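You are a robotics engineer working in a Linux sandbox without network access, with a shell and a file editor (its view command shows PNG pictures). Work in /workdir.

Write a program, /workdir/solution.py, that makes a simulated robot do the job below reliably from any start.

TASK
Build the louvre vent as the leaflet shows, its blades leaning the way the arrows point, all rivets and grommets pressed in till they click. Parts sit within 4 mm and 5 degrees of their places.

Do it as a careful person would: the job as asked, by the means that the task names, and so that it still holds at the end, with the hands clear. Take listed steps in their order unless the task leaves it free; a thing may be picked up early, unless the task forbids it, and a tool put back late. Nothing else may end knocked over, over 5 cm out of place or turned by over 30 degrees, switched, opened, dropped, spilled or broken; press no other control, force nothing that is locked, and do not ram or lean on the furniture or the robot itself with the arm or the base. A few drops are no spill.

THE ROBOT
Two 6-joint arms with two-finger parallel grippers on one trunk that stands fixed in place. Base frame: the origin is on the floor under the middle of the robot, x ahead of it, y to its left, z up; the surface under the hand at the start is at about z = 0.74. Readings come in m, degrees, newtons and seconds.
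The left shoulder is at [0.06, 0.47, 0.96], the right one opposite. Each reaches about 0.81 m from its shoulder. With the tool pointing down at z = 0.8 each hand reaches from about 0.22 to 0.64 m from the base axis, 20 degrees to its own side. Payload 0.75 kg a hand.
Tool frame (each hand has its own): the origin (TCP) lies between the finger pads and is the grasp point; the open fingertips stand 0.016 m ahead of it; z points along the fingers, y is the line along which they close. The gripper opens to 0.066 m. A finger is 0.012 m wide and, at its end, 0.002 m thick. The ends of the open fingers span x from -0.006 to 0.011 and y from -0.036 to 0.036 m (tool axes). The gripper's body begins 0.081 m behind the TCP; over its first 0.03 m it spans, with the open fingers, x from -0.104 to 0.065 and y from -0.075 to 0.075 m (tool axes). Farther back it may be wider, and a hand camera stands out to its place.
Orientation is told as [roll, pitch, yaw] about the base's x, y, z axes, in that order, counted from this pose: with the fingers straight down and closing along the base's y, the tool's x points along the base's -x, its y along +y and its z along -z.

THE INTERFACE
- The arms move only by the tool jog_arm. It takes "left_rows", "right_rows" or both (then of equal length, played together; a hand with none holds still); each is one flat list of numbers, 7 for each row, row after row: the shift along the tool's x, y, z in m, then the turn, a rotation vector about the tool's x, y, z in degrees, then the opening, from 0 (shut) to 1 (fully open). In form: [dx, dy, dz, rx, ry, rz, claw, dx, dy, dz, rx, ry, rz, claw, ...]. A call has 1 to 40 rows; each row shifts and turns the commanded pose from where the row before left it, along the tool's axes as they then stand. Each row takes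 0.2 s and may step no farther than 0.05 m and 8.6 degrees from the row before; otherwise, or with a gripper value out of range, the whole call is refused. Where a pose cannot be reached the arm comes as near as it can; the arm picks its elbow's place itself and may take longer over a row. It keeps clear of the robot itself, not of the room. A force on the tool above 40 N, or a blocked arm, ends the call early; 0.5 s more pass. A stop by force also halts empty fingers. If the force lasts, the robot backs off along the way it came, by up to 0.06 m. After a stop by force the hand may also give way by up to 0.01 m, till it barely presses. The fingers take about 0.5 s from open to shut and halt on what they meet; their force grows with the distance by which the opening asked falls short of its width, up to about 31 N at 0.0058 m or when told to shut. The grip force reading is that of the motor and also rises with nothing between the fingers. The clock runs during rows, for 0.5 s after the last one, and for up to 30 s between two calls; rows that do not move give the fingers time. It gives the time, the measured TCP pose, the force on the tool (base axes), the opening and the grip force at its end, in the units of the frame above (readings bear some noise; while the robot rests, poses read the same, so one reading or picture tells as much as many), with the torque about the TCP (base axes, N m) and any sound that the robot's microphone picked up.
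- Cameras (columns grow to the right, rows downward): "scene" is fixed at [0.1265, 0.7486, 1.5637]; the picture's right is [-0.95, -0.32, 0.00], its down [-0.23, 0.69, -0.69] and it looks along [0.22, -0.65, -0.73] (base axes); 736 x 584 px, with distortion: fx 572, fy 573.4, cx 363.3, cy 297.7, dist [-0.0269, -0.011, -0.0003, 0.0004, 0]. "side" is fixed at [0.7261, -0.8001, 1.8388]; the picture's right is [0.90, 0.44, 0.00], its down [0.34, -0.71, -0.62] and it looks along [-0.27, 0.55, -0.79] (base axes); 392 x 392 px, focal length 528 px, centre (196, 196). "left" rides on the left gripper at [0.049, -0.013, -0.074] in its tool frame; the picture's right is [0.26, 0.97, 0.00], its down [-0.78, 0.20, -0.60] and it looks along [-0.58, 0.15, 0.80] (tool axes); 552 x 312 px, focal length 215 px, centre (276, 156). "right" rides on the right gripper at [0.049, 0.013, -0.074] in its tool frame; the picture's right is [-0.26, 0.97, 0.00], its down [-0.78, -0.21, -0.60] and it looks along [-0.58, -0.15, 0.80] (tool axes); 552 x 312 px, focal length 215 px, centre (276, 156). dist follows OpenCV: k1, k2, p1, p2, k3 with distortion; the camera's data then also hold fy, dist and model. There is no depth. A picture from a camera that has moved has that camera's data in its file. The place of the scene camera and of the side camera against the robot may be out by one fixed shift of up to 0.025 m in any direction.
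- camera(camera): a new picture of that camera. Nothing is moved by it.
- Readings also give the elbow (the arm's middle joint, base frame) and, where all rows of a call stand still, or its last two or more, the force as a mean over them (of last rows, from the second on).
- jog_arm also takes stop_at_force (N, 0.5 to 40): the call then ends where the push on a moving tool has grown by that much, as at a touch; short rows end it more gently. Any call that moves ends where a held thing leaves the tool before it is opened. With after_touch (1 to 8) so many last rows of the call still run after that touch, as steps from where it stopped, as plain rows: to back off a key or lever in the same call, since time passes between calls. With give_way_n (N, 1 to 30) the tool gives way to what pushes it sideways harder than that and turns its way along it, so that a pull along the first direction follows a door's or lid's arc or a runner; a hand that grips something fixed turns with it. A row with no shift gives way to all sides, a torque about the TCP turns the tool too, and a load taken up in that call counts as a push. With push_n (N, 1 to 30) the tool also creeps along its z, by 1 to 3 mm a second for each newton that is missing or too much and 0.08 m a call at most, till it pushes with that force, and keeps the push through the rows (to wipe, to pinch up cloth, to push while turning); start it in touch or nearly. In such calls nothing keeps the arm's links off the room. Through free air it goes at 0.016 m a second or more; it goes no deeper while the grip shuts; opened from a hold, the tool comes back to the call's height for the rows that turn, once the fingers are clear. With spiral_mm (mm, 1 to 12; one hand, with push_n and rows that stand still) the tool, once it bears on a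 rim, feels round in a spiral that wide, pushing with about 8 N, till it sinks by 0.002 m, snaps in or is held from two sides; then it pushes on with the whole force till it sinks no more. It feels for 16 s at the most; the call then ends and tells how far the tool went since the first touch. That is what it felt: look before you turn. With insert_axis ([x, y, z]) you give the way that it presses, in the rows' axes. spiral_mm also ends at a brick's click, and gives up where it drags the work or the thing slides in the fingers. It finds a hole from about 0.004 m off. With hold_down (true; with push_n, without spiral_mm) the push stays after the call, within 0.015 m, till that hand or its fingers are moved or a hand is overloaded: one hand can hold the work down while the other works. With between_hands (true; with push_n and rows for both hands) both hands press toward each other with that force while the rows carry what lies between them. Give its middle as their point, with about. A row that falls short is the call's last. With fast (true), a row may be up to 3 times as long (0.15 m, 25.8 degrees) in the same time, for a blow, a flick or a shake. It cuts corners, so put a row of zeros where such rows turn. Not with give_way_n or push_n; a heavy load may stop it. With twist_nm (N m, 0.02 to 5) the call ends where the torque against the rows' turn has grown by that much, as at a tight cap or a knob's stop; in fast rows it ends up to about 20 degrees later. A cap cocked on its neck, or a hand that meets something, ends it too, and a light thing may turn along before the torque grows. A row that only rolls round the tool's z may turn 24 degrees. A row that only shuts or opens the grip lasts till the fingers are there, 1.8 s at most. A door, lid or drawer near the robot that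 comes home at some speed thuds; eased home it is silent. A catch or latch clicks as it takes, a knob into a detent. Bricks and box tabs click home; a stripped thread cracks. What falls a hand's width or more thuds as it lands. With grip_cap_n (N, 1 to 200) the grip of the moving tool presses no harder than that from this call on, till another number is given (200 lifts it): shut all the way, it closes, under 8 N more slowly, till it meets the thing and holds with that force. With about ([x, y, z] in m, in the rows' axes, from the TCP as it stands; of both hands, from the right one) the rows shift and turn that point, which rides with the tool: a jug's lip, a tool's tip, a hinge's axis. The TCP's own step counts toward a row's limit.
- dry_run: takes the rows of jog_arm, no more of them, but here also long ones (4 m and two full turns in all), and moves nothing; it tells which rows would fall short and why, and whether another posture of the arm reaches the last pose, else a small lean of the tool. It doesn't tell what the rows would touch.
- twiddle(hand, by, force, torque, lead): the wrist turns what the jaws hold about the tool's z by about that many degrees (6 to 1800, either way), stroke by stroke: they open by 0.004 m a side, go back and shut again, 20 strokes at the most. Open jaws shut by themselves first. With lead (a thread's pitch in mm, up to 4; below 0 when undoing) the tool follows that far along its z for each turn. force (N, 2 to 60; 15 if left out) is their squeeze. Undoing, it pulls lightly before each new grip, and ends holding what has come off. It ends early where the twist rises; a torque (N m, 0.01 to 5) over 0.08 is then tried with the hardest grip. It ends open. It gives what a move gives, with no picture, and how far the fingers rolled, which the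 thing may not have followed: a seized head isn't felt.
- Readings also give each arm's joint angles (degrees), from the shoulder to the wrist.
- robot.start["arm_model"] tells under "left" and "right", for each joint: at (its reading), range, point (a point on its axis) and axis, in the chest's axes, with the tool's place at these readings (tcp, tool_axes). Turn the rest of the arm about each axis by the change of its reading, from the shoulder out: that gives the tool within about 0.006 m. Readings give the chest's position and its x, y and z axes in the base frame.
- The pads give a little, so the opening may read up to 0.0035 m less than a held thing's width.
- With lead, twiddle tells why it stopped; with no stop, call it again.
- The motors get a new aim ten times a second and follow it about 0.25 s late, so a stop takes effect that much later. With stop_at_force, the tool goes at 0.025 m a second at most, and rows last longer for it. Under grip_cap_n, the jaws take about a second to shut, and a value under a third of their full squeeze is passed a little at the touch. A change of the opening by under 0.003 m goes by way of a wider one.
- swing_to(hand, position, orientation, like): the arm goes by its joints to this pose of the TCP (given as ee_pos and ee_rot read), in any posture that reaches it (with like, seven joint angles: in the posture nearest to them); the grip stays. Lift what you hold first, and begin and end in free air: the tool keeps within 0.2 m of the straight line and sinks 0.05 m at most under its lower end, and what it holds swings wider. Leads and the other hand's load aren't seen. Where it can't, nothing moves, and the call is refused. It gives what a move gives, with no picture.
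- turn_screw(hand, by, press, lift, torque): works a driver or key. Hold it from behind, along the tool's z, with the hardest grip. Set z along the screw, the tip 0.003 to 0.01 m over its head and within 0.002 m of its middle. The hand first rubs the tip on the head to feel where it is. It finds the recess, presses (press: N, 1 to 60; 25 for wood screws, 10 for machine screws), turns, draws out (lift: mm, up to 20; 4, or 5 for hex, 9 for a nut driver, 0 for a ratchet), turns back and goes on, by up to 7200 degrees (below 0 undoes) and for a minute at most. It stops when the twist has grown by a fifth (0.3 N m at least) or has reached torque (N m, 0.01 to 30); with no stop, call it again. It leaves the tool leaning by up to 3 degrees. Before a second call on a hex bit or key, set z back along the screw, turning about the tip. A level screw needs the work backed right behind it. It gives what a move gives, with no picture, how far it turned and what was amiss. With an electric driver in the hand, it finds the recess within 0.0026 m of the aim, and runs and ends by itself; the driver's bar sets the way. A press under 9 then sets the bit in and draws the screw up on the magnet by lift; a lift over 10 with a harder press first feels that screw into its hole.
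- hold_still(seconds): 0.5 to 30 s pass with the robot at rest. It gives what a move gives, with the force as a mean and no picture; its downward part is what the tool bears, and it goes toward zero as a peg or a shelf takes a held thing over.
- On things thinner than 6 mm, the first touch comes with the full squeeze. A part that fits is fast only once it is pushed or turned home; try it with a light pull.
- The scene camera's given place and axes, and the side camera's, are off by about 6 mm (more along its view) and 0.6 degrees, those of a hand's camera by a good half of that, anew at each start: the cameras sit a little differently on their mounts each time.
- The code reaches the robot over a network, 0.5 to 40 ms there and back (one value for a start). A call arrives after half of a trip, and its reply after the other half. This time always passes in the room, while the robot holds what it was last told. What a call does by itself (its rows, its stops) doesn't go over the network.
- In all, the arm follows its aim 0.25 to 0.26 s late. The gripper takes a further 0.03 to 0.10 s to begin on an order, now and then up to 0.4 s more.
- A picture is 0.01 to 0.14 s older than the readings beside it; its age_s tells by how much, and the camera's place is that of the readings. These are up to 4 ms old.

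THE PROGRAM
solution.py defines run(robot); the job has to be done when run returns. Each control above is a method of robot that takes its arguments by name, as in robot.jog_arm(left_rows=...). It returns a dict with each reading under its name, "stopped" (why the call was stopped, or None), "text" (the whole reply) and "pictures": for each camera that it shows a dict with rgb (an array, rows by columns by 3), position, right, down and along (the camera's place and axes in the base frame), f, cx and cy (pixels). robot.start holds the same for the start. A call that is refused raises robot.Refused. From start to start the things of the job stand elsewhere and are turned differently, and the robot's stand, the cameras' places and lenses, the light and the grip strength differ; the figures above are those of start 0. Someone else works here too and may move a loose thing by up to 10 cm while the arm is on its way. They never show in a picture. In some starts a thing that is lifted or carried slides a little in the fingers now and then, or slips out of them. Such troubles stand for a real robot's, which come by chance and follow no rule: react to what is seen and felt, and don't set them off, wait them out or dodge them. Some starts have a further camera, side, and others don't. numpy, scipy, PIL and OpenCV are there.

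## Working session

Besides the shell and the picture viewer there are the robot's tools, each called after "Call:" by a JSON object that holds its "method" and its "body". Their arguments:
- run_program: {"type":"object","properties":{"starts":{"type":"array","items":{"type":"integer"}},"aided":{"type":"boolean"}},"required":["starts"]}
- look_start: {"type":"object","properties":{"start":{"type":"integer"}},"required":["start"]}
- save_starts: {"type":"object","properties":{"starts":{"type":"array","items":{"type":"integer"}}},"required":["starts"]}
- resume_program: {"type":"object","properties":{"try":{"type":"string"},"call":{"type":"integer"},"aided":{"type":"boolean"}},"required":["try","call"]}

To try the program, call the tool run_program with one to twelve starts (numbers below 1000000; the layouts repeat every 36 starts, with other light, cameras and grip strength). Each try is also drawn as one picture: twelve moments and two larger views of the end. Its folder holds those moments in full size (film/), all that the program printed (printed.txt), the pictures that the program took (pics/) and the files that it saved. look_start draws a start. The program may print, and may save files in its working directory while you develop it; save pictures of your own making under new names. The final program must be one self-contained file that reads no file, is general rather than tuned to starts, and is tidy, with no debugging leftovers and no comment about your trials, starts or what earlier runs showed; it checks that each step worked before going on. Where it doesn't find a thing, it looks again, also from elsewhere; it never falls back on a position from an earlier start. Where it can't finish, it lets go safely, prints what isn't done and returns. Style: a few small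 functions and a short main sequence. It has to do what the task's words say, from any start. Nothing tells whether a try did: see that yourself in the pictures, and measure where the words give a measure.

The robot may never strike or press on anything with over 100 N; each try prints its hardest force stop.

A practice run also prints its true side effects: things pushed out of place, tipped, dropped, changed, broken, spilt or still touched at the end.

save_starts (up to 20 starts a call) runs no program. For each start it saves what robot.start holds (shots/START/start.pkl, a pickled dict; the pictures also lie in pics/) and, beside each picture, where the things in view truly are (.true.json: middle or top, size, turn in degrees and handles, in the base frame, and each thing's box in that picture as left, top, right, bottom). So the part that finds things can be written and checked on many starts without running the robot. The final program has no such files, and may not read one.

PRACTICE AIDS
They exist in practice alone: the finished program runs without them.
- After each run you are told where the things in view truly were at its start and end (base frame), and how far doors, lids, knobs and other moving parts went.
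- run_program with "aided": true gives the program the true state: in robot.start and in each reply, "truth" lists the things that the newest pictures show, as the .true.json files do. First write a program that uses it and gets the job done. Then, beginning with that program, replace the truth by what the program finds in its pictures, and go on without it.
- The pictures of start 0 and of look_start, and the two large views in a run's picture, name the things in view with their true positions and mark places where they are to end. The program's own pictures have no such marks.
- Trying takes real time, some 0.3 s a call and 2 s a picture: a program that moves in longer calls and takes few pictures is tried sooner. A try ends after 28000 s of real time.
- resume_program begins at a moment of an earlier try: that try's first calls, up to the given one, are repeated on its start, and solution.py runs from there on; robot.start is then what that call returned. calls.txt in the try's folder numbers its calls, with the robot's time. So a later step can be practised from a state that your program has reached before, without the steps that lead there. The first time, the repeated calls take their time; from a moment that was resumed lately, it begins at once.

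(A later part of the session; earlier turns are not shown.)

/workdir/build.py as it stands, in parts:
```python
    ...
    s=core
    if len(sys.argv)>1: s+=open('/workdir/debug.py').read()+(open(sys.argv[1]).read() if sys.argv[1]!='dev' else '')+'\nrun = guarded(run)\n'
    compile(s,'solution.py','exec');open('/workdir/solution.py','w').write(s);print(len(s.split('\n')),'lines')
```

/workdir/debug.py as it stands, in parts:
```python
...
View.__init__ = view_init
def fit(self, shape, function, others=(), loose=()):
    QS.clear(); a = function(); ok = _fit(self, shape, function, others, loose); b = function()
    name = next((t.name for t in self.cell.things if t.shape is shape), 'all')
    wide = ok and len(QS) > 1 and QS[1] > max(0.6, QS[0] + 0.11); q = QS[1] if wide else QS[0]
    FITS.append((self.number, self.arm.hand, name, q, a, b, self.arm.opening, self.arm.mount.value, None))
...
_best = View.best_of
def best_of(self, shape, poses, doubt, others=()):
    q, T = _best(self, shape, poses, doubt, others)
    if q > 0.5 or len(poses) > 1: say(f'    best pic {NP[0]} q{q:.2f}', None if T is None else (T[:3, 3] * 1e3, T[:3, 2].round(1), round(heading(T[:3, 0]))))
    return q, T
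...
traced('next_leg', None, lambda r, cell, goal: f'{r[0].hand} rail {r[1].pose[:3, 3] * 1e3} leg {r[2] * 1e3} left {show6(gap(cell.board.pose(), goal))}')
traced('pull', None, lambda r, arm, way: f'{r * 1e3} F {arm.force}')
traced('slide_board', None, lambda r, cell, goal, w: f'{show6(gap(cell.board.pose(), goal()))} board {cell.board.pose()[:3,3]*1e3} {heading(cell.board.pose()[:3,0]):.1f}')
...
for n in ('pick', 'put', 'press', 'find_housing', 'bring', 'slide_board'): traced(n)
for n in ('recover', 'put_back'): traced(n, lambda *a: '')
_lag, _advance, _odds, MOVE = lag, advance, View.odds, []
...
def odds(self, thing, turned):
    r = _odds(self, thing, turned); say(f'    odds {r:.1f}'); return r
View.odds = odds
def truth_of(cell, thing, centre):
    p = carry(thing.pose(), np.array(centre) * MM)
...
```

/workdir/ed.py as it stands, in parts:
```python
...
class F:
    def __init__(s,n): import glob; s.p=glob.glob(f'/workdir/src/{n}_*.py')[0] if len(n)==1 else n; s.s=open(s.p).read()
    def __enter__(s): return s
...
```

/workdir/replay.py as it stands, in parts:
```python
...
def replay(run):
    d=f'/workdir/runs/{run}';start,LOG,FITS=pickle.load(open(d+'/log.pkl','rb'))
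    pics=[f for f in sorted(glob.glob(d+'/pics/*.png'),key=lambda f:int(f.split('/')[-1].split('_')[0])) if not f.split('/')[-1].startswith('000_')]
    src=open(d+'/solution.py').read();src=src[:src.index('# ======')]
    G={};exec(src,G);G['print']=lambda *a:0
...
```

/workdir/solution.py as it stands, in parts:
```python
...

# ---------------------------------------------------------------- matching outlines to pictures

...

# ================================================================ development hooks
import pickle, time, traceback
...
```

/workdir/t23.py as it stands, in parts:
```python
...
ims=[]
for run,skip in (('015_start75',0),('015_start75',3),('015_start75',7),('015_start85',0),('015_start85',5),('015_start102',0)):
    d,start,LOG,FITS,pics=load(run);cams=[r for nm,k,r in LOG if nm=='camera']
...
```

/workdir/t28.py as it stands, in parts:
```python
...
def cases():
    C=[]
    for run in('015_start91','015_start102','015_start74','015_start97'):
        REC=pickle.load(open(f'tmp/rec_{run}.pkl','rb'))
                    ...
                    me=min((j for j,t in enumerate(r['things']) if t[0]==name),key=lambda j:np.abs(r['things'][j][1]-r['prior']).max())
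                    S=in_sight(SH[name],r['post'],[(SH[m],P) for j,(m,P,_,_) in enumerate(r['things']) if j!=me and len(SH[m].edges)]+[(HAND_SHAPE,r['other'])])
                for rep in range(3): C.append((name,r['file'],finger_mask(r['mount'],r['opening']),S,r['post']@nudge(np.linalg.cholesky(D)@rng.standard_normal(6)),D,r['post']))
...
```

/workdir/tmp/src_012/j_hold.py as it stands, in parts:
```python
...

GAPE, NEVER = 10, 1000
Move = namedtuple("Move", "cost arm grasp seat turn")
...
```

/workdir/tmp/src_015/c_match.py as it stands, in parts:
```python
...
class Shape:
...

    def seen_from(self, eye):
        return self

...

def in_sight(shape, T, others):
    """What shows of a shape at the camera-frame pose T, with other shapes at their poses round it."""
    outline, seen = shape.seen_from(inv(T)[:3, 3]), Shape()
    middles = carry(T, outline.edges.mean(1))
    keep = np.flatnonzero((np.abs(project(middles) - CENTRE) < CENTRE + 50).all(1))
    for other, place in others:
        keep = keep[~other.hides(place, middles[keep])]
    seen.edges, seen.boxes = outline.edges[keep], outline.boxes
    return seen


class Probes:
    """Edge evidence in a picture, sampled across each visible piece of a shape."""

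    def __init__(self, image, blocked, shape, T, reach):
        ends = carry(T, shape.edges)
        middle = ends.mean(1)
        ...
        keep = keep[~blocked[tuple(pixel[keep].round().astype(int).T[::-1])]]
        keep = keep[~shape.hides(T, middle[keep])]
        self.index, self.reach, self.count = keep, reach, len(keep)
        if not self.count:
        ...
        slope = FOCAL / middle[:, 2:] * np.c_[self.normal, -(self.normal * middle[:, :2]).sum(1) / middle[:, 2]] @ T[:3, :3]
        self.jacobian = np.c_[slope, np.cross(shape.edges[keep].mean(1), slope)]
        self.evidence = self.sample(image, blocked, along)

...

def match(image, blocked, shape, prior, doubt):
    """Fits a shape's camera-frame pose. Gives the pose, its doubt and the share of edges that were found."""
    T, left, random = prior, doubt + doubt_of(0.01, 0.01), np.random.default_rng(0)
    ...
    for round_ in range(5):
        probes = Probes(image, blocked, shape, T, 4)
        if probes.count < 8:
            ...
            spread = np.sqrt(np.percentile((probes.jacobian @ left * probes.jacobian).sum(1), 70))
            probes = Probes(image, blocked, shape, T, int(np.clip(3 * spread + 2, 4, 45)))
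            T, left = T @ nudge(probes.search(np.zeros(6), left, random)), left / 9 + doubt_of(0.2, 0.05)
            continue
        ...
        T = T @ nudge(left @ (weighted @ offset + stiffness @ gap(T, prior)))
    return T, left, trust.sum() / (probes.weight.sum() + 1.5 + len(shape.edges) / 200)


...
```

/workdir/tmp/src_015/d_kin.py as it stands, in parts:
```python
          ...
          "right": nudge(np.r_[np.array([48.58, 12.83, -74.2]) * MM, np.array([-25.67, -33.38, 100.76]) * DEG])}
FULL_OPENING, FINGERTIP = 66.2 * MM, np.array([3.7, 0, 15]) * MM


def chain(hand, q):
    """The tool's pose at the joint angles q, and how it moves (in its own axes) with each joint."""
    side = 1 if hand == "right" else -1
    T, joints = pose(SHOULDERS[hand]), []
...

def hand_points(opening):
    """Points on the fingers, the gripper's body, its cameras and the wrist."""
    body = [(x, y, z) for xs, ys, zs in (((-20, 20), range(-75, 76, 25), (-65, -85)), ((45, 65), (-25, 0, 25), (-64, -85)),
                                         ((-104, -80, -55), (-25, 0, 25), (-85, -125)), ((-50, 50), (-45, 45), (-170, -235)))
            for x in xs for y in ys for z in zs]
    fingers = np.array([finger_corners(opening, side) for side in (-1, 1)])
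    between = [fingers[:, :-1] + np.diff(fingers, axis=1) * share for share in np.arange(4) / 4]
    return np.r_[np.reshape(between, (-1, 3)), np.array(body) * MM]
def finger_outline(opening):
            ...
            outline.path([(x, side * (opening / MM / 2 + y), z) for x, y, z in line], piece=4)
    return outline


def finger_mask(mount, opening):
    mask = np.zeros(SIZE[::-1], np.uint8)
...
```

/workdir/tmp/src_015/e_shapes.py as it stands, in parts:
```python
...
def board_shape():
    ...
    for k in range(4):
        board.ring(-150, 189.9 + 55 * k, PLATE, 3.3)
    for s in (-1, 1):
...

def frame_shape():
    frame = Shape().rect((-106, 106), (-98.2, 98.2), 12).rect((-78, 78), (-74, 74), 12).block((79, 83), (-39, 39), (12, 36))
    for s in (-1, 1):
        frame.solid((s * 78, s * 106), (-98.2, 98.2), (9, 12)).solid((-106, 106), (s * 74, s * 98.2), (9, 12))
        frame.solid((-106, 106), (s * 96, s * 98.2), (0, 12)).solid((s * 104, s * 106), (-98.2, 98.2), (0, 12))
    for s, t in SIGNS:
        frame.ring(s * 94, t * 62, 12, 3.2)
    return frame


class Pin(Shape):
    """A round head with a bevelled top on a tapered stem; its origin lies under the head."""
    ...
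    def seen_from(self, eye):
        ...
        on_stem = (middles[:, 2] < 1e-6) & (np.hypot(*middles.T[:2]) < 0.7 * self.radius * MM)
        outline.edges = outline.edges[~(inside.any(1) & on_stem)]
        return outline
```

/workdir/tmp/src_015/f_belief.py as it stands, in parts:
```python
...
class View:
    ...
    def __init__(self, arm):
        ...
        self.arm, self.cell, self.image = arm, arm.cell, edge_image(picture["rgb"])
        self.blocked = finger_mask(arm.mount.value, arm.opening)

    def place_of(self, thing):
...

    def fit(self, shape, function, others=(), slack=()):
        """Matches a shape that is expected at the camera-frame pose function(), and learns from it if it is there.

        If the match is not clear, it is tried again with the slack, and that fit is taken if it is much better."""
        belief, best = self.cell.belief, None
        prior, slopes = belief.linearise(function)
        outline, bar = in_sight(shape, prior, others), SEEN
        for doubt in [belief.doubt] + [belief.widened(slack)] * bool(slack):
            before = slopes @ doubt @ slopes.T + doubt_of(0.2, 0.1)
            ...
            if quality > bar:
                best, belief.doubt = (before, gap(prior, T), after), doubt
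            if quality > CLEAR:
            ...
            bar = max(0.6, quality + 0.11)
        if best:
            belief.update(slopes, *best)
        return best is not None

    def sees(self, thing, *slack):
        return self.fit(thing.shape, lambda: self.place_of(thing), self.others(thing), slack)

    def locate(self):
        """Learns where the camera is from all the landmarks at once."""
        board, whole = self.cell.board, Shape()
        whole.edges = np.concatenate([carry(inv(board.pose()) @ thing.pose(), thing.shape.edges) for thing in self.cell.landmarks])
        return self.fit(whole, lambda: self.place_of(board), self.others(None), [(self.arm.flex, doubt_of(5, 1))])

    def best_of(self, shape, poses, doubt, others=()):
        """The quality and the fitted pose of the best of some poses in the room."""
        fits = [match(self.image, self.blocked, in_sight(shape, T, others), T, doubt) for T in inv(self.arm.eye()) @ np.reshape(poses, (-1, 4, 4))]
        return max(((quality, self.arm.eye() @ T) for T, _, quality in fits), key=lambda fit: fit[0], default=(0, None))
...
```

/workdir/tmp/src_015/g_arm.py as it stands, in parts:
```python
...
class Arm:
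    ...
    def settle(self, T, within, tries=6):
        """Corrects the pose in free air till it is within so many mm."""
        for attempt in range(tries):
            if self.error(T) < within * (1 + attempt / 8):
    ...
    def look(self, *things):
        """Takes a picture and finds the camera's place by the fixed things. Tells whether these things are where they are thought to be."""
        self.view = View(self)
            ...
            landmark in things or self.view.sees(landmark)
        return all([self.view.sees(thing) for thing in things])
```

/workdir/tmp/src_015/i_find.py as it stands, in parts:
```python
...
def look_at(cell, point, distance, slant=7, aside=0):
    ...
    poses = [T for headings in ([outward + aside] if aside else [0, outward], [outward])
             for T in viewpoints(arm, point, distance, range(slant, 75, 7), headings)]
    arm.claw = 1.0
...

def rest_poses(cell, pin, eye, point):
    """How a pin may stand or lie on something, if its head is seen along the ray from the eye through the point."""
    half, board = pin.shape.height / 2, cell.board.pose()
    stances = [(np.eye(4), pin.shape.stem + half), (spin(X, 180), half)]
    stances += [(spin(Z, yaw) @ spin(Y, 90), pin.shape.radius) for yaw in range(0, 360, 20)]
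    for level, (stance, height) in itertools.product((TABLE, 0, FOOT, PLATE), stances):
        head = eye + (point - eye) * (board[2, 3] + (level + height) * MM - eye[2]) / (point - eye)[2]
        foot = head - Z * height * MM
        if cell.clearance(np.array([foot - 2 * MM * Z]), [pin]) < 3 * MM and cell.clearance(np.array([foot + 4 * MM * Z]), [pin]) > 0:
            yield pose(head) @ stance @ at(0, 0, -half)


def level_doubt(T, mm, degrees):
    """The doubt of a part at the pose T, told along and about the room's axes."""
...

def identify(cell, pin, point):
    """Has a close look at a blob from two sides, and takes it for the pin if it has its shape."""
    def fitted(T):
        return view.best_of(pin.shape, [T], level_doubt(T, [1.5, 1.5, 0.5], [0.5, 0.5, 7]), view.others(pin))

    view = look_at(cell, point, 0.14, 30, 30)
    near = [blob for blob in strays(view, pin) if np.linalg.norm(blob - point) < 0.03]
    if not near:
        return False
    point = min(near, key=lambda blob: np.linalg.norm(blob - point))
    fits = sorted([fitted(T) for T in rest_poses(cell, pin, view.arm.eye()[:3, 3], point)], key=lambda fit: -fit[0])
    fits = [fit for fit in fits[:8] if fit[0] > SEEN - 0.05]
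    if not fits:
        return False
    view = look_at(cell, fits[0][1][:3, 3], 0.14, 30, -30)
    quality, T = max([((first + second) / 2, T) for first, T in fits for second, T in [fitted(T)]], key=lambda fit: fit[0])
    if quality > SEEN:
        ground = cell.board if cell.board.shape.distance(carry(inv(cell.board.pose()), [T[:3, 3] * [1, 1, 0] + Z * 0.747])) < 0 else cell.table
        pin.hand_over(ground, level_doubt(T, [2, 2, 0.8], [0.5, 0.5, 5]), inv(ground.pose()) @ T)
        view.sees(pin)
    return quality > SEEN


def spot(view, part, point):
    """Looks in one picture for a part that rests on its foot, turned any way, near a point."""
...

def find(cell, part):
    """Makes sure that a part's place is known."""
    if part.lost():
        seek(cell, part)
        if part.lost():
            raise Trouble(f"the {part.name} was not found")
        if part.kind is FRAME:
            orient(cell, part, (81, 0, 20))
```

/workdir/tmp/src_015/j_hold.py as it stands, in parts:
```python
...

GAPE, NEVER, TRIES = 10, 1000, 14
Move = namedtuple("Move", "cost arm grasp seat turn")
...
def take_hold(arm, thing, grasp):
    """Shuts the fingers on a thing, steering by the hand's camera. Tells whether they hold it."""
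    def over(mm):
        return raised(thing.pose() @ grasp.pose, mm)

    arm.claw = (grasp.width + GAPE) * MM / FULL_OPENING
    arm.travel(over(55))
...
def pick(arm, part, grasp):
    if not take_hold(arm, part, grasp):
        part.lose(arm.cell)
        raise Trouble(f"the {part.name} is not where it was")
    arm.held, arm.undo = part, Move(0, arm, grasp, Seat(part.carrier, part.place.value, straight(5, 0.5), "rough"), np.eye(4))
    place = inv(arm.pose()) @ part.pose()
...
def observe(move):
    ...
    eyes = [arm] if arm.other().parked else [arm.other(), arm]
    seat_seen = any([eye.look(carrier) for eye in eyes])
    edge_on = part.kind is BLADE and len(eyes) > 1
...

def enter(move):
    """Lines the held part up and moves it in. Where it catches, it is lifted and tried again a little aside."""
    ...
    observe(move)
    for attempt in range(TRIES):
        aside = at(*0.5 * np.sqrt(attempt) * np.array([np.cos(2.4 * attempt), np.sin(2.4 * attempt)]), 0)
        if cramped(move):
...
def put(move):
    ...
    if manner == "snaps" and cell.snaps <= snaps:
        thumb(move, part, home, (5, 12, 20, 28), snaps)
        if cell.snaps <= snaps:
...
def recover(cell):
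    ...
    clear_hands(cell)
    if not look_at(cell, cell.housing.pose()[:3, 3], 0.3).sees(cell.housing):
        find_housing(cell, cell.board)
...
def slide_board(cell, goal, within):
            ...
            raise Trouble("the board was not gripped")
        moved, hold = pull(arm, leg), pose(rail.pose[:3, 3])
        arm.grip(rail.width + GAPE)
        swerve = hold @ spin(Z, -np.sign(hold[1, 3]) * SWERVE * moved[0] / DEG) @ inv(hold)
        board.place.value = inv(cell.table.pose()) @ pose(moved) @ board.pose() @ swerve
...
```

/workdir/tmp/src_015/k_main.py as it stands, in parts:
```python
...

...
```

```bash
cd /workdir && cat > tmp/p1.py <<'EOF'
import sys; sys.path.insert(0,'/workdir')
from ed import F
with F('c') as f:
    f.me('seen_from','''
    def outline(self, eye):
        """The pieces that the shape itself does not hide from this place."""
        return self.edges[~self.hides(eye, self.edges.mean(1))]
''')
    f.me('hides','''
    def hides(self, eye, points):
        """Which points lie behind this shape, as seen from the eye."""
        rays = (points - eye + 1e-12)[:, None]
        a, b = (self.boxes[:, 0] + 1e-4 - eye) / rays, (self.boxes[:, 1] - 1e-4 - eye) / rays
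        enter, leave = np.minimum(a, b).max(2), np.maximum(a, b).min(2)
        return ((enter < leave) & (leave > 0) & (enter < 0.992)).any(1)
''')
    f.fn('in_sight','''
def in_sight(shape, T, others):
    """The pieces that show of a shape at the camera-frame pose T, with other shapes at their poses round it."""
    edges = shape.outline(inv(T)[:3, 3])
    edges = edges[(np.abs(project(carry(T, edges.mean(1))) - CENTRE) < CENTRE + 50).all(1)]
    for other, place in others:
        edges = edges[~other.hides(inv(place)[:3, 3], carry(inv(place) @ T, edges.mean(1)))]
    return edges
''')
    f.rep('''across each visible piece of a shape."""

    def __init__(self, image, blocked, shape, T, reach):
        ends = carry(T, shape.edges)''','''across each piece of an outline."""

    def __init__(self, image, blocked, edges, T, reach):
        ends = carry(T, edges)''')
    f.rep('''        keep = keep[~shape.hides(T, middle[keep])]
        self.index, self.reach, self.count = keep, reach, len(keep)''','''        self.reach, self.count = reach, len(keep)''')
    f.rep('np.cross(shape.edges[keep].mean(1), slope)','np.cross(edges[keep].mean(1), slope)')
    f.me('search','''
    def search(self, doubt, random):
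        """The twist, within its doubt, that lays most pieces on edges: a swarm that narrows step by step."""
        root, stiffness = np.linalg.cholesky(doubt), np.linalg.inv(doubt)
        sight = (self.jacobian.T * self.weight) @ self.jacobian / self.weight.sum()
        swarm, blur = random.standard_normal((5000, 6)) @ root.T, self.reach / 5
        while True:
            width = 2 * int(blur) + 1
            table = cv2.GaussianBlur(cv2.dilate(self.evidence, np.ones((1, width))), (0, 0), blur + 0.3, sigmaY=1e-3)
            merit = 0.3 * self.score(swarm, table) - (0.5 if blur < 0.5 else 0.1) * (swarm @ stiffness * swarm).sum(1)
            best = swarm[np.argsort(-merit)[:200]]
            if blur < 0.5:
                return best[0]
            step = np.linalg.cholesky(np.linalg.inv(4 * stiffness + 3 * sight / blur ** 2))
            swarm, blur = np.r_[best, np.repeat(best, 6, 0) + random.standard_normal((1200, 6)) @ step.T], blur * 0.72
''')
    f.rep('''def match(image, blocked, shape, prior, doubt):
    """Fits a shape's camera''','''def match(image, blocked, edges, prior, doubt):
    """Fits an outline's camera''')
    f.rep('Probes(image, blocked, shape, T, 4)','Probes(image, blocked, edges, T, 4)')
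    f.rep('Probes(image, blocked, shape, T, int','Probes(image, blocked, edges, T, int')
    f.rep('probes.search(np.zeros(6), left, random)','probes.search(left, random)')
    f.rep('1.5 + len(shape.edges) / 200)','1.5 + len(edges) / 150)')
with F('d') as f:
    f.fn('hand_points','''
def hand_points(opening):
    """Points on the fingers, the gripper's body, its cameras and the wrist."""
    fingers = np.array([finger_corners(opening, side) for side in (-1, 1)])
    between = [fingers[:, :-1] + np.diff(fingers, axis=1) * share for share in np.arange(4) / 4]
    return np.r_[np.reshape(between, (-1, 3)), BODY_POINTS]
''')
    f.rep('''FULL_OPENING, FINGERTIP = 66.2 * MM, np.array([3.7, 0, 15]) * MM
''','''FULL_OPENING, FINGERTIP = 66.2 * MM, np.array([3.7, 0, 15]) * MM
BODY_POINTS = MM * np.array([point for spans in (((-20, 0, 20), np.linspace(-75, 75, 13), (-65, -85)),
                                                 ((35, 50, 65), np.linspace(-25, 25, 5), (-64, -85)),
                                                 (range(-104, -30, 14), np.linspace(-25, 25, 5), (-85, -125)),
                                                 ((-50, 50), (-45, 0, 45), (-170, -200, -235))) for point in itertools.product(*spans)])
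''')
    f.rep('''    return outline


def finger_mask''','''    return outline.edges


def finger_mask''')
with F('e') as f:
    f.rep('board.ring(-150, 189.9 + 55 * k, PLATE, 3.3)','board.ring(-150, 189.9 + 55 * k, PLATE, 3.3).ring(-205, 189.9 + 55 * k, PLATE, 4.4)')
    f.fn('frame_shape','''
def frame_shape():
    frame = Shape().block((78.5, 82.6), (-37.3, 37.3), (12, 36))
    frame.rect((-106, 106), (-98, 98), 12).rect((-106, 106), (-98, 98), 0.7).rect((-78.2, 78.2), (-74, 74), 12).rect((-78.2, 78.2), (-74, 74), 9.7)
    for s in (-1, 1):
        frame.solid((s * 78.2, s * 106), (-98, 98), (9.7, 12)).solid((-106, 106), (s * 74, s * 98), (9.7, 12))
        frame.solid((-106, 106), (s * 96, s * 98), (0.7, 12)).solid((s * 104, s * 106), (-98, 98), (0.7, 12))
    for s, t in SIGNS:
        frame.ring(s * 93.7, t * 61.7, 12, 3.5)
    return frame
''')
    f.rep('def seen_from(self, eye):','def outline(self, eye):')
    f.rep('''        outline.edges = outline.edges[~(inside.any(1) & on_stem)]
        return outline''','''        return outline.edges[~(inside.any(1) & on_stem)]''')
with F('f') as f:
    f.rep('''        self.blocked = finger_mask(arm.mount.value, arm.opening)
''','''        self.blocked, self.located = finger_mask(arm.mount.value, arm.opening), False
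''')
    f.me('others','''
    def outline(self, thing, T):
        """The pieces of a thing's edges that should show if it has the pose T in the room."""
        others = [(other.shape, other.pose()) for other in self.cell.things if other.carrier and other is not thing]
        others, to_camera = others + [(HAND_SHAPE, self.arm.other().pose())], inv(self.arm.eye())
        return in_sight(thing.shape, to_camera @ T, [(shape, to_camera @ place) for shape, place in others])
''')
    f.me('odds','''
    def odds(self, thing, T):
        """Log odds of the picture's edges if a thing has the pose T in the room."""
        probes = Probes(self.image, self.blocked, self.outline(thing, T), inv(self.arm.eye()) @ T, 4)
        return probes.weight @ probes.evidence[:, 6:11].max(1) if probes.count else 0
''')
    f.rep('''    def fit(self, shape, function, others=(), slack=()):
        """Matches a shape that is expected at the camera-frame pose function(), and learns from it if it is there.
''','''    def fit(self, outline, function, slack=()):
        """Matches an outline that is expected at the camera-frame pose function(), and learns from it. Gives the quality, or 0.
''')
    f.rep('''        belief, best = self.cell.belief, None
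        prior, slopes = belief.linearise(function)
        outline, bar = in_sight(shape, prior, others), SEEN
''','''        belief, best, lesson, bar = self.cell.belief, 0, None, SEEN
        prior, slopes = belief.linearise(function)
''')
    f.rep('best, belief.doubt = (before, gap(prior, T), after), doubt','best, lesson, belief.doubt = quality, (before, gap(prior, T), after), doubt')
    f.rep('''        if best:
            belief.update(slopes, *best)
        return best is not None''','''        if lesson:
            belief.update(slopes, *lesson)
        return best''')
    f.rep('return self.fit(thing.shape, lambda: self.place_of(thing), self.others(thing), slack)','return self.fit(self.outline(thing, thing.pose()), lambda: self.place_of(thing), slack)')
    f.me('locate','''
    def locate(self):
        """Learns where the camera is from all the landmarks and the resting grommets at once."""
        board = self.cell.board
        things = self.cell.landmarks + [grommet for grommet in self.cell.grommets if grommet.carrier in self.cell.landmarks]
        whole = np.concatenate([carry(inv(board.pose()) @ thing.pose(), self.outline(thing, thing.pose())) for thing in things])
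        self.located = self.fit(whole, lambda: self.place_of(board), [(self.arm.flex, doubt_of(5, 1))]) > 0
        return self.located
''')
    f.me('best_of','''
    def best_of(self, thing, poses, doubt):
        """The quality and the fitted pose of the best of some poses in the room."""
        fits = [match(self.image, self.blocked, self.outline(thing, T), inv(self.arm.eye()) @ T, doubt) for T in poses]
        return max(((quality, self.arm.eye() @ T) for T, _, quality in fits), key=lambda fit: fit[0], default=(0, None))
''')
EOF
python3 tmp/p1.py && grep -n "best_of\|\.odds\|others(" src/*.py
```

```text
src/f_belief.py:142:    def best_of(self, thing, poses, doubt):
src/i_find.py:48:        quality, T = view.best_of(cell.housing.shape, view.likeliest(cell.housing.shape, places, 6), doubt_of([10, 10, 8], 3))
src/i_find.py:64:        odds += view.sees(thing) * (view.odds(thing, np.eye(4)) - view.odds(thing, spin(Z, 180)))
src/i_find.py:99:        return view.best_of(pin.shape, [T], level_doubt(T, [1.5, 1.5, 0.5], [0.5, 0.5, 7]), view.others(pin))
src/i_find.py:126:    quality, T = view.best_of(part.shape, [T @ spin(Z, yaw) for T in poses for yaw in (0, 90, 180, 270)], doubt, view.others(part))
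```

```bash
cd /workdir && cat > tmp/p2.py <<'EOF'
import sys; sys.path.insert(0,'/workdir')
from ed import F
with F('g') as f:
    f.rep('''Tells whether these things are where they are thought to be."""''','''Tells how well these things are seen."""''')
    f.rep('''        return all([self.view.sees(thing) for thing in things])''',
          '''        return min([self.view.sees(thing, (self.flex, doubt_of(3, 0.5)), (thing.place, doubt_of(1.5, 0.5))) for thing in things], default=0)''')
with F('i') as f:
    f.rep('range(slant, 75, 7)','range(slant, 60, 7)')
    f.rep('view.best_of(cell.housing.shape, view','view.best_of(cell.housing, view')
    f.rep('odds += view.sees(thing) * (view.odds(thing, np.eye(4)) - view.odds(thing, spin(Z, 180)))','''if view.sees(thing):
            odds += view.odds(thing, thing.pose()) - view.odds(thing, thing.pose() @ spin(Z, 180))''')
    f.fn('rest_poses','''
def rest_poses(cell, pin, eye, point):
    """How a pin may stand, lie or stick in a hole, if its head is seen along the ray from the eye through the point."""
    half, board = pin.shape.height / 2, cell.board.pose()
    stances = [(np.eye(4), pin.shape.stem + half), (spin(X, 180), half)]
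    stances += [(spin(Z, yaw) @ spin(Y, 90), pin.shape.radius) for yaw in range(0, 360, 20)]
    stuck = [(level, (np.eye(4), half)) for level in (FOOT, PLATE)]
    for level, (stance, height) in [*itertools.product((TABLE, 0, FOOT, PLATE), stances), *stuck]:
        head = eye + (point - eye) * (board[2, 3] + (level + height) * MM - eye[2]) / (point - eye)[2]
        foot = head - Z * height * MM
        if cell.clearance(np.array([foot - 2 * MM * Z]), [pin]) < 3 * MM and cell.clearance(np.array([foot + 4 * MM * Z]), [pin]) > 0:
            yield pose(head) @ stance @ at(0, 0, -half)
''')
    f.fn('identify','''
def identify(cell, pin, point):
    """Has a close look at a blob from two sides, and takes it for the pin if it has its shape."""
    def refit(odds, quality, T):
        found, T = view.best_of(pin, [T], level_doubt(T, [1.5, 1.5, 0.5], [0.5, 0.5, 7]))
        return odds + view.odds(pin, T), quality + found / 2, T

    view = look_at(cell, point, 0.14, 30, 30)
    near = [blob for blob in strays(view, pin) if np.linalg.norm(blob - point) < 0.03]
    if not near:
        return False
    point = min(near, key=lambda blob: np.linalg.norm(blob - point))
    fits = sorted([refit(0, 0, T) for T in rest_poses(cell, pin, view.arm.eye()[:3, 3], point)], key=lambda fit: -fit[0])
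    fits = [fit for fit in fits[:8] if 2 * fit[1] > SEEN]
    if not fits:
        return False
    view = look_at(cell, fits[0][2][:3, 3], 0.14, 30, -30)
    _, quality, T = max([refit(*fit) for fit in fits], key=lambda fit: fit[0])
    if quality > FOUND:
        ground = cell.board if cell.board.shape.distance(carry(inv(cell.board.pose()), [T[:3, 3] * [1, 1, 0] + Z * 0.747])) < 0 else cell.table
        pin.hand_over(ground, level_doubt(T, [2, 2, 0.8], [0.5, 0.5, 5]), inv(ground.pose()) @ T)
        view.sees(pin)
    return quality > FOUND
''')
    f.rep('view.best_of(part.shape, [T @ spin(Z, yaw) for T in poses for yaw in (0, 90, 180, 270)], doubt, view.others(part))','view.best_of(part, [T @ spin(Z, yaw) for T in poses for yaw in (0, 90, 180, 270)], doubt)')
    f.fn('find','''
def find(cell, part):
    """Makes sure that a part's place is known. After a mishap with the part, it is looked at anew."""
    if part.tried and not part.lost():
        if look_at(cell, part.pose()[:3, 3], 0.2).sees(part, (part.place, level_doubt(part.pose(), [4, 4, 1], [1, 1, 3]))) < FOUND:
            part.lose(cell)
    if part.lost():
        seek(cell, part)
        if part.lost():
            raise Trouble(f"the {part.name} was not found")
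        if part.kind is FRAME:
            orient(cell, part, (81, 0, 20))
''')
with F('j') as f:
    f.rep('''    def over(mm):
        return raised(thing.pose() @ grasp.pose, mm)
''','''    def over(mm):
        T = thing.pose() @ grasp.pose
        return pose(unit(Z - T[:3, 2]) * mm * MM) @ T
''')
    f.rep('''        part.lose(arm.cell)
        raise Trouble(f"the {part.name} is not where it was")''','''        raise Trouble(f"the {part.name} is not where it was")''')
    f.rep('Seat(part.carrier, part.place.value, straight(5, 0.5), "rough")','Seat(part.carrier, part.place.value, straight(18, 8, 0.5), "rough")')
    f.rep('seat_seen = any([eye.look(carrier) for eye in eyes])','seat_seen = any([eye.look(carrier) or eye.view.located for eye in eyes])')
    f.rep('aside = at(*0.5 * np.sqrt','aside = at(*0.6 * np.sqrt')
    f.rep('(5, 12, 20, 28)','(5, 12, 20)')
    f.fn('put_back','''
def lower_blindly(move):
    """Lowers the held part as if it had not turned between the fingers. If it hangs askew, the ground levels it."""
    arm, part = move.arm, move.arm.held
    slid = carry(inv(part.place.value), FINGERTIP) - carry(move.grasp.pose, FINGERTIP)
    part.place.value = inv(pose(slid) @ move.grasp.pose)
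    arm.glide(raised(arm.pose(), 50))
    arm.travel(raised(tool_for(move, np.eye(4)), 60))
    for height in (45, 20):
        arm.look()
        arm.settle(raised(tool_for(move, np.eye(4)), height), 1.2)
    arm.glide(tool_for(move, move.seat.steps[-1]), 0.02, push=np.zeros(3))


def put_back(arm):
    """Sets the held part down where it was taken from."""
    try:
        arm.glide(raised(arm.pose(), 30))
        enter(arm.undo, 4)
    except Trouble:
        lower_blindly(arm.undo)
    release(arm.undo)
''')
    f.rep('def enter(move):','def enter(move, tries=14):')
    f.rep('for attempt in range(TRIES):','for attempt in range(tries):')
    f.rep('GAPE, NEVER, TRIES = 10, 1000, 14','GAPE, NEVER = 10, 1000')
    f.rep('''    if not look_at(cell, cell.housing.pose()[:3, 3], 0.3).sees(cell.housing):''','''    cell.board.loosen([6, 3, 0.1], [0.02, 0.02, 1.5])
    if look_at(cell, cell.housing.pose()[:3, 3], 0.3).sees(cell.housing) < FOUND:''')
    f.fn('pull','''
def pull(arm, hold, way):
    """Moves the board, gripped at the place hold, along a level way, learning the force that it takes."""
    board, start, push, count = arm.cell.board, arm.pose(), 14 * unit(way), int(np.linalg.norm(way) / 0.008) + 1
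    place = board.pose()
    board.loosen([2.5, 2.5, 0.1], [0.02, 0.02, 1.2], hold)
    for share in np.r_[np.arange(1, count + 1) / count, 1]:
        goal = pose(way * share) @ start
        arm.glide(goal, 0.04, push)
        push = np.clip(push + 800 * (goal - arm.pose())[:3, 3], [-26, -10, -4], [26, 10, 4])
        moved = (arm.pose() - start)[:3, 3] * [1, 1, 0]
        swerve = hold @ spin(Z, -np.sign(hold[1, 3]) * SWERVE * moved[0] / DEG) @ inv(hold)
        board.place.value = inv(board.carrier.pose()) @ pose(moved) @ place @ swerve
    arm.relax()
''')
    f.rep('''        moved, hold = pull(arm, leg), pose(rail.pose[:3, 3])
        arm.grip(rail.width + GAPE)
        swerve = hold @ spin(Z, -np.sign(hold[1, 3]) * SWERVE * moved[0] / DEG) @ inv(hold)
        board.place.value = inv(cell.table.pose()) @ pose(moved) @ board.pose() @ swerve
        board.loosen([2.5, 2.5, 0.1], [0.02, 0.02, 1.2], hold)
''','''        pull(arm, pose(rail.pose[:3, 3]), leg)
        arm.grip(rail.width + GAPE)
''')
with F('k') as f:
    f.rep('at(x * 94, y * 62, 12), straight(15, 7, 3, 0), "snaps")','at(x * 93.7, y * 61.7, 12), straight(15, 7.5, 4.5), "snaps")')
with F('/workdir/debug.py') as f:
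    f.rep('''def fit(self, shape, function, others=(), loose=()):
    QS.clear(); a = function(); ok = _fit(self, shape, function, others, loose); b = function()
    name = next((t.name for t in self.cell.things if t.shape is shape), 'all')
''','''_sees, NAME = View.sees, ['all']
def sees(self, thing, *slack):
    NAME[0] = thing.name; r = _sees(self, thing, *slack); NAME[0] = 'all'; return r
View.sees = sees
def fit(self, outline, function, loose=()):
    QS.clear(); a = function(); ok = _fit(self, outline, function, loose); b = function(); name = NAME[0]
''')
    f.rep('''def best_of(self, shape, poses, doubt, others=()):
    q, T = _best(self, shape, poses, doubt, others)
    if q > 0.5 or len(poses) > 1: say(''','''def best_of(self, shape, poses, doubt):
    q, T = _best(self, shape, poses, doubt)
    if len(poses) > 1: say(''')
    f.rep("lambda r, arm, way: f'{r * 1e3} F {arm.force}'","lambda r, arm, hold, way: f'{way * 1e3} F {arm.force}'")
    f.rep('''    r = _odds(self, thing, turned); say(f'    odds {r:.1f}'); return r''','''    r = _odds(self, thing, turned)
    if r > 6 or not isinstance(thing.shape, Pin): say(f'    odds pic {self.number} {r:.1f} q{QS[-1]:.2f}', (inv(self.cell.board.pose()) @ turned)[:3, 3] * 1e3, turned[2, 2].round(1), round(heading(turned[:3, 2])))
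    return r''')
    f.rep("for n in ('recover', 'put_back')","for n in ('recover', 'put_back', 'lower_blindly')")
EOF
python3 tmp/p2.py && python3 build.py dev && cat offl.py | head -40; sed -n '/def draw/,/^def [a-z]*(/p' dev.py; cat t25.py
```

```text
1680 lines
# offline planner check with true places
exec(open('dv.py').read())
from truth import things
class R: pass
def setup(s):
    r=R();r.start=pickle.load(open(f'shots/{s}/start.pkl','rb'));cell=Cell(r);T=things(s)
    cb=sorted([t for t in T if 'comb' in t['name']],key=lambda t:-t['centre'][0])[0]
    B=pose([*cb["centre"][:2],.752],turn(Z*cb["yaw"]*DEG))@at(155,0,0);cell.table.place.value=B
    f=[t for t in T if 'frame' in t['name']][0];cell.frame.place.value=inv(B)@pose([*f['centre'][:2],.752])@spin(Z,f['yaw']+90)
    for rv,t in zip(cell.rivets,[t for t in T if 'rivet' in t['name']]):
        P=pose(t['centre'])@spin(Z,t['yaw'])@(spin(Y,90) if 60<t['tilt']<120 else spin(X,180) if t['tilt']>120 else np.eye(4))@at(0,0,1)
        rv.place.value=inv(B)@P
    return cell
OUT=[]
def pick(arm,part,grasp): arm.held_=part;arm.g=grasp.pose
def put(move):
    arm,seat,turn=move.arm,move.seat,move.turn
    part=arm.held_;T0=part.pose()@arm.g;part.carrier=seat.carrier;part.place.value=seat.place@turn;T1=seat.pose(seat.early)@turn@arm.g
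    ln=lambda T:np.arccos(-T[2,2])/DEG
    OUT.append(f'{part.name[0]}{arm.hand[0].upper()}{ln(T0):.0f}>{ln(T1):.0f}m{min(arm.margin(T0),arm.margin(T1)):.0f}')
for s in map(int,sys.argv[1:]):
    cell=setup(s);OUT.clear();t0=time.time()
    def stow(cell):
        for rv in cell.rivets:
            if rv.place.value[2,3]<-.1: rv.place.value=free(cell,rv,holes(cell))[0].place;continue
            bring(cell,rv,free(cell,rv,holes(cell)))
        cell.board.place.value=shift(WORKING_DISTANCE-cell.board.pose()[0,3])
    for step in (stow,fit_grommets, fit_screen, fit_combs, fit_blades, fit_frame, fit_rivets):
        try: step(cell)
        except Trouble as e: OUT.append(f'!!{e}!!')
        OUT.append('|')
    print(s,' '.join(OUT),f'{time.time()-t0:.0f}s',flush=True)
def draw(rgb,items,blocked=None,s=2,gamma=.75,others=()):
    im=cv2.resize((255*(rgb[:,:,::-1]/255.)**gamma).astype(np.uint8),None,fx=s,fy=s,interpolation=cv2.INTER_CUBIC)
    if blocked is None: blocked=np.zeros(rgb.shape[:2],bool)
    img=np.zeros(rgb.shape,np.float32)
    for k,(S,T) in enumerate(items):
        S=in_sight(S,T,list(others)+[it for j,it in enumerate(items) if j!=k]);pr=Probes(img,blocked,S,T,4) if len(S.edges) else None
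        if pr is None: continue
        for e in project(carry(T,S.edges[pr.index])):
            a,b=(e+.5)*s-.5; a,b=a*.8+b*.2,a*.2+b*.8
            cv2.line(im,tuple((a*16).astype(int).tolist()),tuple((b*16).astype(int).tolist()),[(0,255,0),(255,0,255),(255,255,0),(0,0,255)][k%4],1,cv2.LINE_AA,4)
    return im
def sheet(ims,cols,out='tmp/a.png'):
# compares ways to locate the camera
exec(open('dv.py').read())
SH={'robot':robot_shape(),'table':table_shape(),'board':board_shape(),'housing':housing_shape(),**{k.name:k.shape for k in(GROMMET,RIVET,SCREEN,COMB,BLADE,FRAME)}}
def merit(im,bl,S,T,prior,before,after):
    pr=Probes(im,bl,S,T,4)
    if pr.count<8: return 0,0,0
    g=gap(prior,T)
    return pr.weight@pr.evidence[:,7:10].max(1),.5*g@np.linalg.solve(before,g),.5*(np.linalg.slogdet(before)[1]-np.linalg.slogdet(after)[1])
def whole(r,pins):
    W=Shape();B=r['prior']
    for i,(n,T,c,lm) in enumerate(r['things']):
        if lm or pins and n=='grommet' and c not in('left','right'):
            oth=[(SH[m],P) for j,(m,P,_,_) in enumerate(r['things']) if j!=i and len(SH[m].edges)]+[(HAND_SHAPE,r['other'])]
            s=in_sight(SH[n],T,oth);e=s.edges[~s.hides(T,carry(T,s.edges.mean(1)))] if len(s.edges) else s.edges
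            W.edges=np.r_[W.edges,carry(inv(B)@T,e)]
    return W
if __name__=='__main__':
  for run in sys.argv[1:]:
    OUT=[]
    for r in pickle.load(open(f'tmp/rec_{run}.pkl','rb')):
        if r['name']!='all' or r['wide'] is None: continue
        im,bl=edge_image(rgb_of(r['file'])),finger_mask(r['mount'],r['opening']);tip=carry(inv(r['mount']),FINGERTIP+.03*Z);row=[r['pic'],carry(inv(r['post']),tip)]
        for pins in(0,1):
            W=whole(r,pins)
            for D in(r['tight'],r['wide']):
                T,after,q=match(im,bl,W,r['prior'],D);row.append((carry(inv(T),tip),q,merit(im,bl,W,T,r['prior'],D,after),T,np.sqrt(np.linalg.eigvalsh(after[:3,:3]).max())))
        OUT.append(row)
        P=np.array([x[0] for x in row[2:]])
        if np.ptp(P,axis=0).max()>.002: print(run[4:],r['pic'],*[f"| {np.linalg.norm(x[0]-P[3])*1e3:.1f} q{x[1]*100:.0f} {x[2][0]:.0f},{x[2][1]:.0f},{x[2][2]:.0f}" for x in row[2:]],f'used {np.linalg.norm(row[1]-P[3])*1e3:.1f}',flush=True)
    pickle.dump(OUT,open(f'tmp/loc_{run}.pkl','wb'));print(run,len(OUT))
```

```bash
cd /workdir && export OMP_NUM_THREADS=1 OPENBLAS_NUM_THREADS=1 && cat > snapid.py <<'EOF'
# replays the start of old tries and keeps what each identify() saw
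import sys,pickle,glob,cv2,numpy as np,time
class End(BaseException): pass
def replay(run):
    d=f'/workdir/runs/{run}';start,LOG,FITS=pickle.load(open(d+'/log.pkl','rb'))
    pics=[f for f in sorted(glob.glob(d+'/pics/*.png'),key=lambda f:int(f.split('/')[-1].split('_')[0])) if not f.split('/')[-1].startswith('000_')]
    src=open(d+'/solution.py').read();src=src[:src.index('# ======')]
    G={};exec(src,G);G['print']=lambda *a:0
    class R:
        class Refused(Exception): pass
        n=p=0
        def __getattr__(s,name):
            def call(**k):
                if s.n>=len(LOG) or LOG[s.n][0]!=name: raise End
                r=LOG[s.n][2];s.n+=1
                if isinstance(r,str): raise s.Refused(r)
                if name=='camera':
                    r=dict(r,pictures={c:dict(p,rgb=cv2.imread(pics[s.p])[:,:,::-1].copy()) for c,p in r['pictures'].items()});s.p+=1
                return r
            return call
    robot=R();robot.start=start;OUT=[];V=[];_id,_look=G['identify'],G['look_at']
    def look_at(cell,*a):
        v=_look(cell,*a);V.append(dict(pic=robot.p,file=pics[robot.p-1],blocked=v.blocked,hand=v.arm.hand,eye=v.arm.eye(),other=v.arm.other().pose(),things=[t.pose() for t in cell.things]));return v
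    def identify(cell,pin,point):
        V.clear();ok=_id(cell,pin,point);OUT.append(dict(run=run,k=cell.things.index(pin),point=point,views=list(V),ok=ok,T=pin.pose()));return ok
    def stop(cell): raise End
    G['look_at'],G['identify']=look_at,identify
    if run not in FULL: G['STEPS'][2]=stop
    try: G['run'](robot)
    except End: pass
    print(run,robot.n,len(OUT),flush=True);pickle.dump((start,OUT),open(f'/workdir/tmp/id_{run}.pkl','wb'))
FULL={'015_start102','015_start75','015_start85','015_start97'}
for run in sys.argv[1:]: replay(run)
EOF
(python3 snapid.py 014_start34 014_start2 014_start3 014_start13 014_start26 015_start74 015_start83 015_start98 015_start97 > tmp/o1.txt 2>&1 &  python3 snapid.py 015_start102 015_start85 015_start75 > tmp/o2.txt 2>&1; wait); cat tmp/o1.txt tmp/o2.txt
```

```text
Still running in the background as job /tmp/bash_jobs.1000/d1ea3ae7f742 (pid 8459).
```

```bash
cd /workdir && cat tmp/o1.txt tmp/o2.txt; cat > t30.py <<'EOF'
# new identify on old pictures
exec(open('dv.py').read())
class R: pass
for f in sorted(glob.glob('tmp/id_*.pkl')):
    start,OUT=pickle.load(open(f,'rb'))
    for o in OUT:
        r=R();r.start=start;cell=Cell(r);views=list(o['views']);pin=cell.things[o['k']];TOP=[]
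        def look_at(cell,*a):
            if not views: raise StopIteration
            s=views.pop(0);arm=cell.arms[s['hand']=='right'];arm.eye=lambda:s['eye'];arm.other().pose=lambda:s['other']
            for t,T in zip(cell.things,s['things']): t.place.value=inv(t.carrier.pose())@T if t.carrier else T
            v=View.__new__(View);v.arm,v.cell,v.image,v.blocked=arm,cell,edge_image(rgb_of(s['file'])),s['blocked'];v.sees=lambda *a:0;L=[];TOP.append(L)
            def odds(thing,T): x=View.odds(v,thing,T);L.append((x,Q[-1],T));return x
            def best_of(*a): x=View.best_of(v,*a);Q.append(x[0]);return x
            v.odds,v.best_of=odds,best_of;return v
        Q=[]
        try: ok=identify(cell,pin,o['point'])
        except StopIteration: ok='more'
        d=lambda T:f"{((inv(cell.board.pose())@T)[:3,3]*1e3).round()} z{T[2,2]:.0f} h{heading(T[:3,2]) if abs(T[2,2])<.5 else 0:.0f}"
        print(o['run'],pin.name,[s['pic'] for s in o['views']],'old',o['ok'],d(o['T']) if o['ok'] else '','new',ok,d(pin.pose()) if ok==True else '','|',' ; '.join(' '.join(f'{x:.0f}/{q:.2f}' for x,q,T in sorted(L,key=lambda x:-x[0])[:3]) for L in TOP),flush=True)
EOF
```

```text
014_start34 142 10
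014_start2 122 4
014_start3 143 4
014_start13 162 5
014_start26 271 6
015_start102 1229 20
```

```bash
cd /workdir && export OMP_NUM_THREADS=1 OPENBLAS_NUM_THREADS=1; cat tmp/o1.txt tmp/o2.txt; ps aux | grep snapid | head
```

```text
014_start34 142 10
014_start2 122 4
014_start3 143 4
014_start13 162 5
014_start26 271 6
015_start74 374 6
015_start83 246 5
015_start98 217 5
015_start102 1229 20
015_start85 1187 6
agent     8626  0.0  0.0   4320  2644 ?        S    07:25   0:00 grep snapid
```

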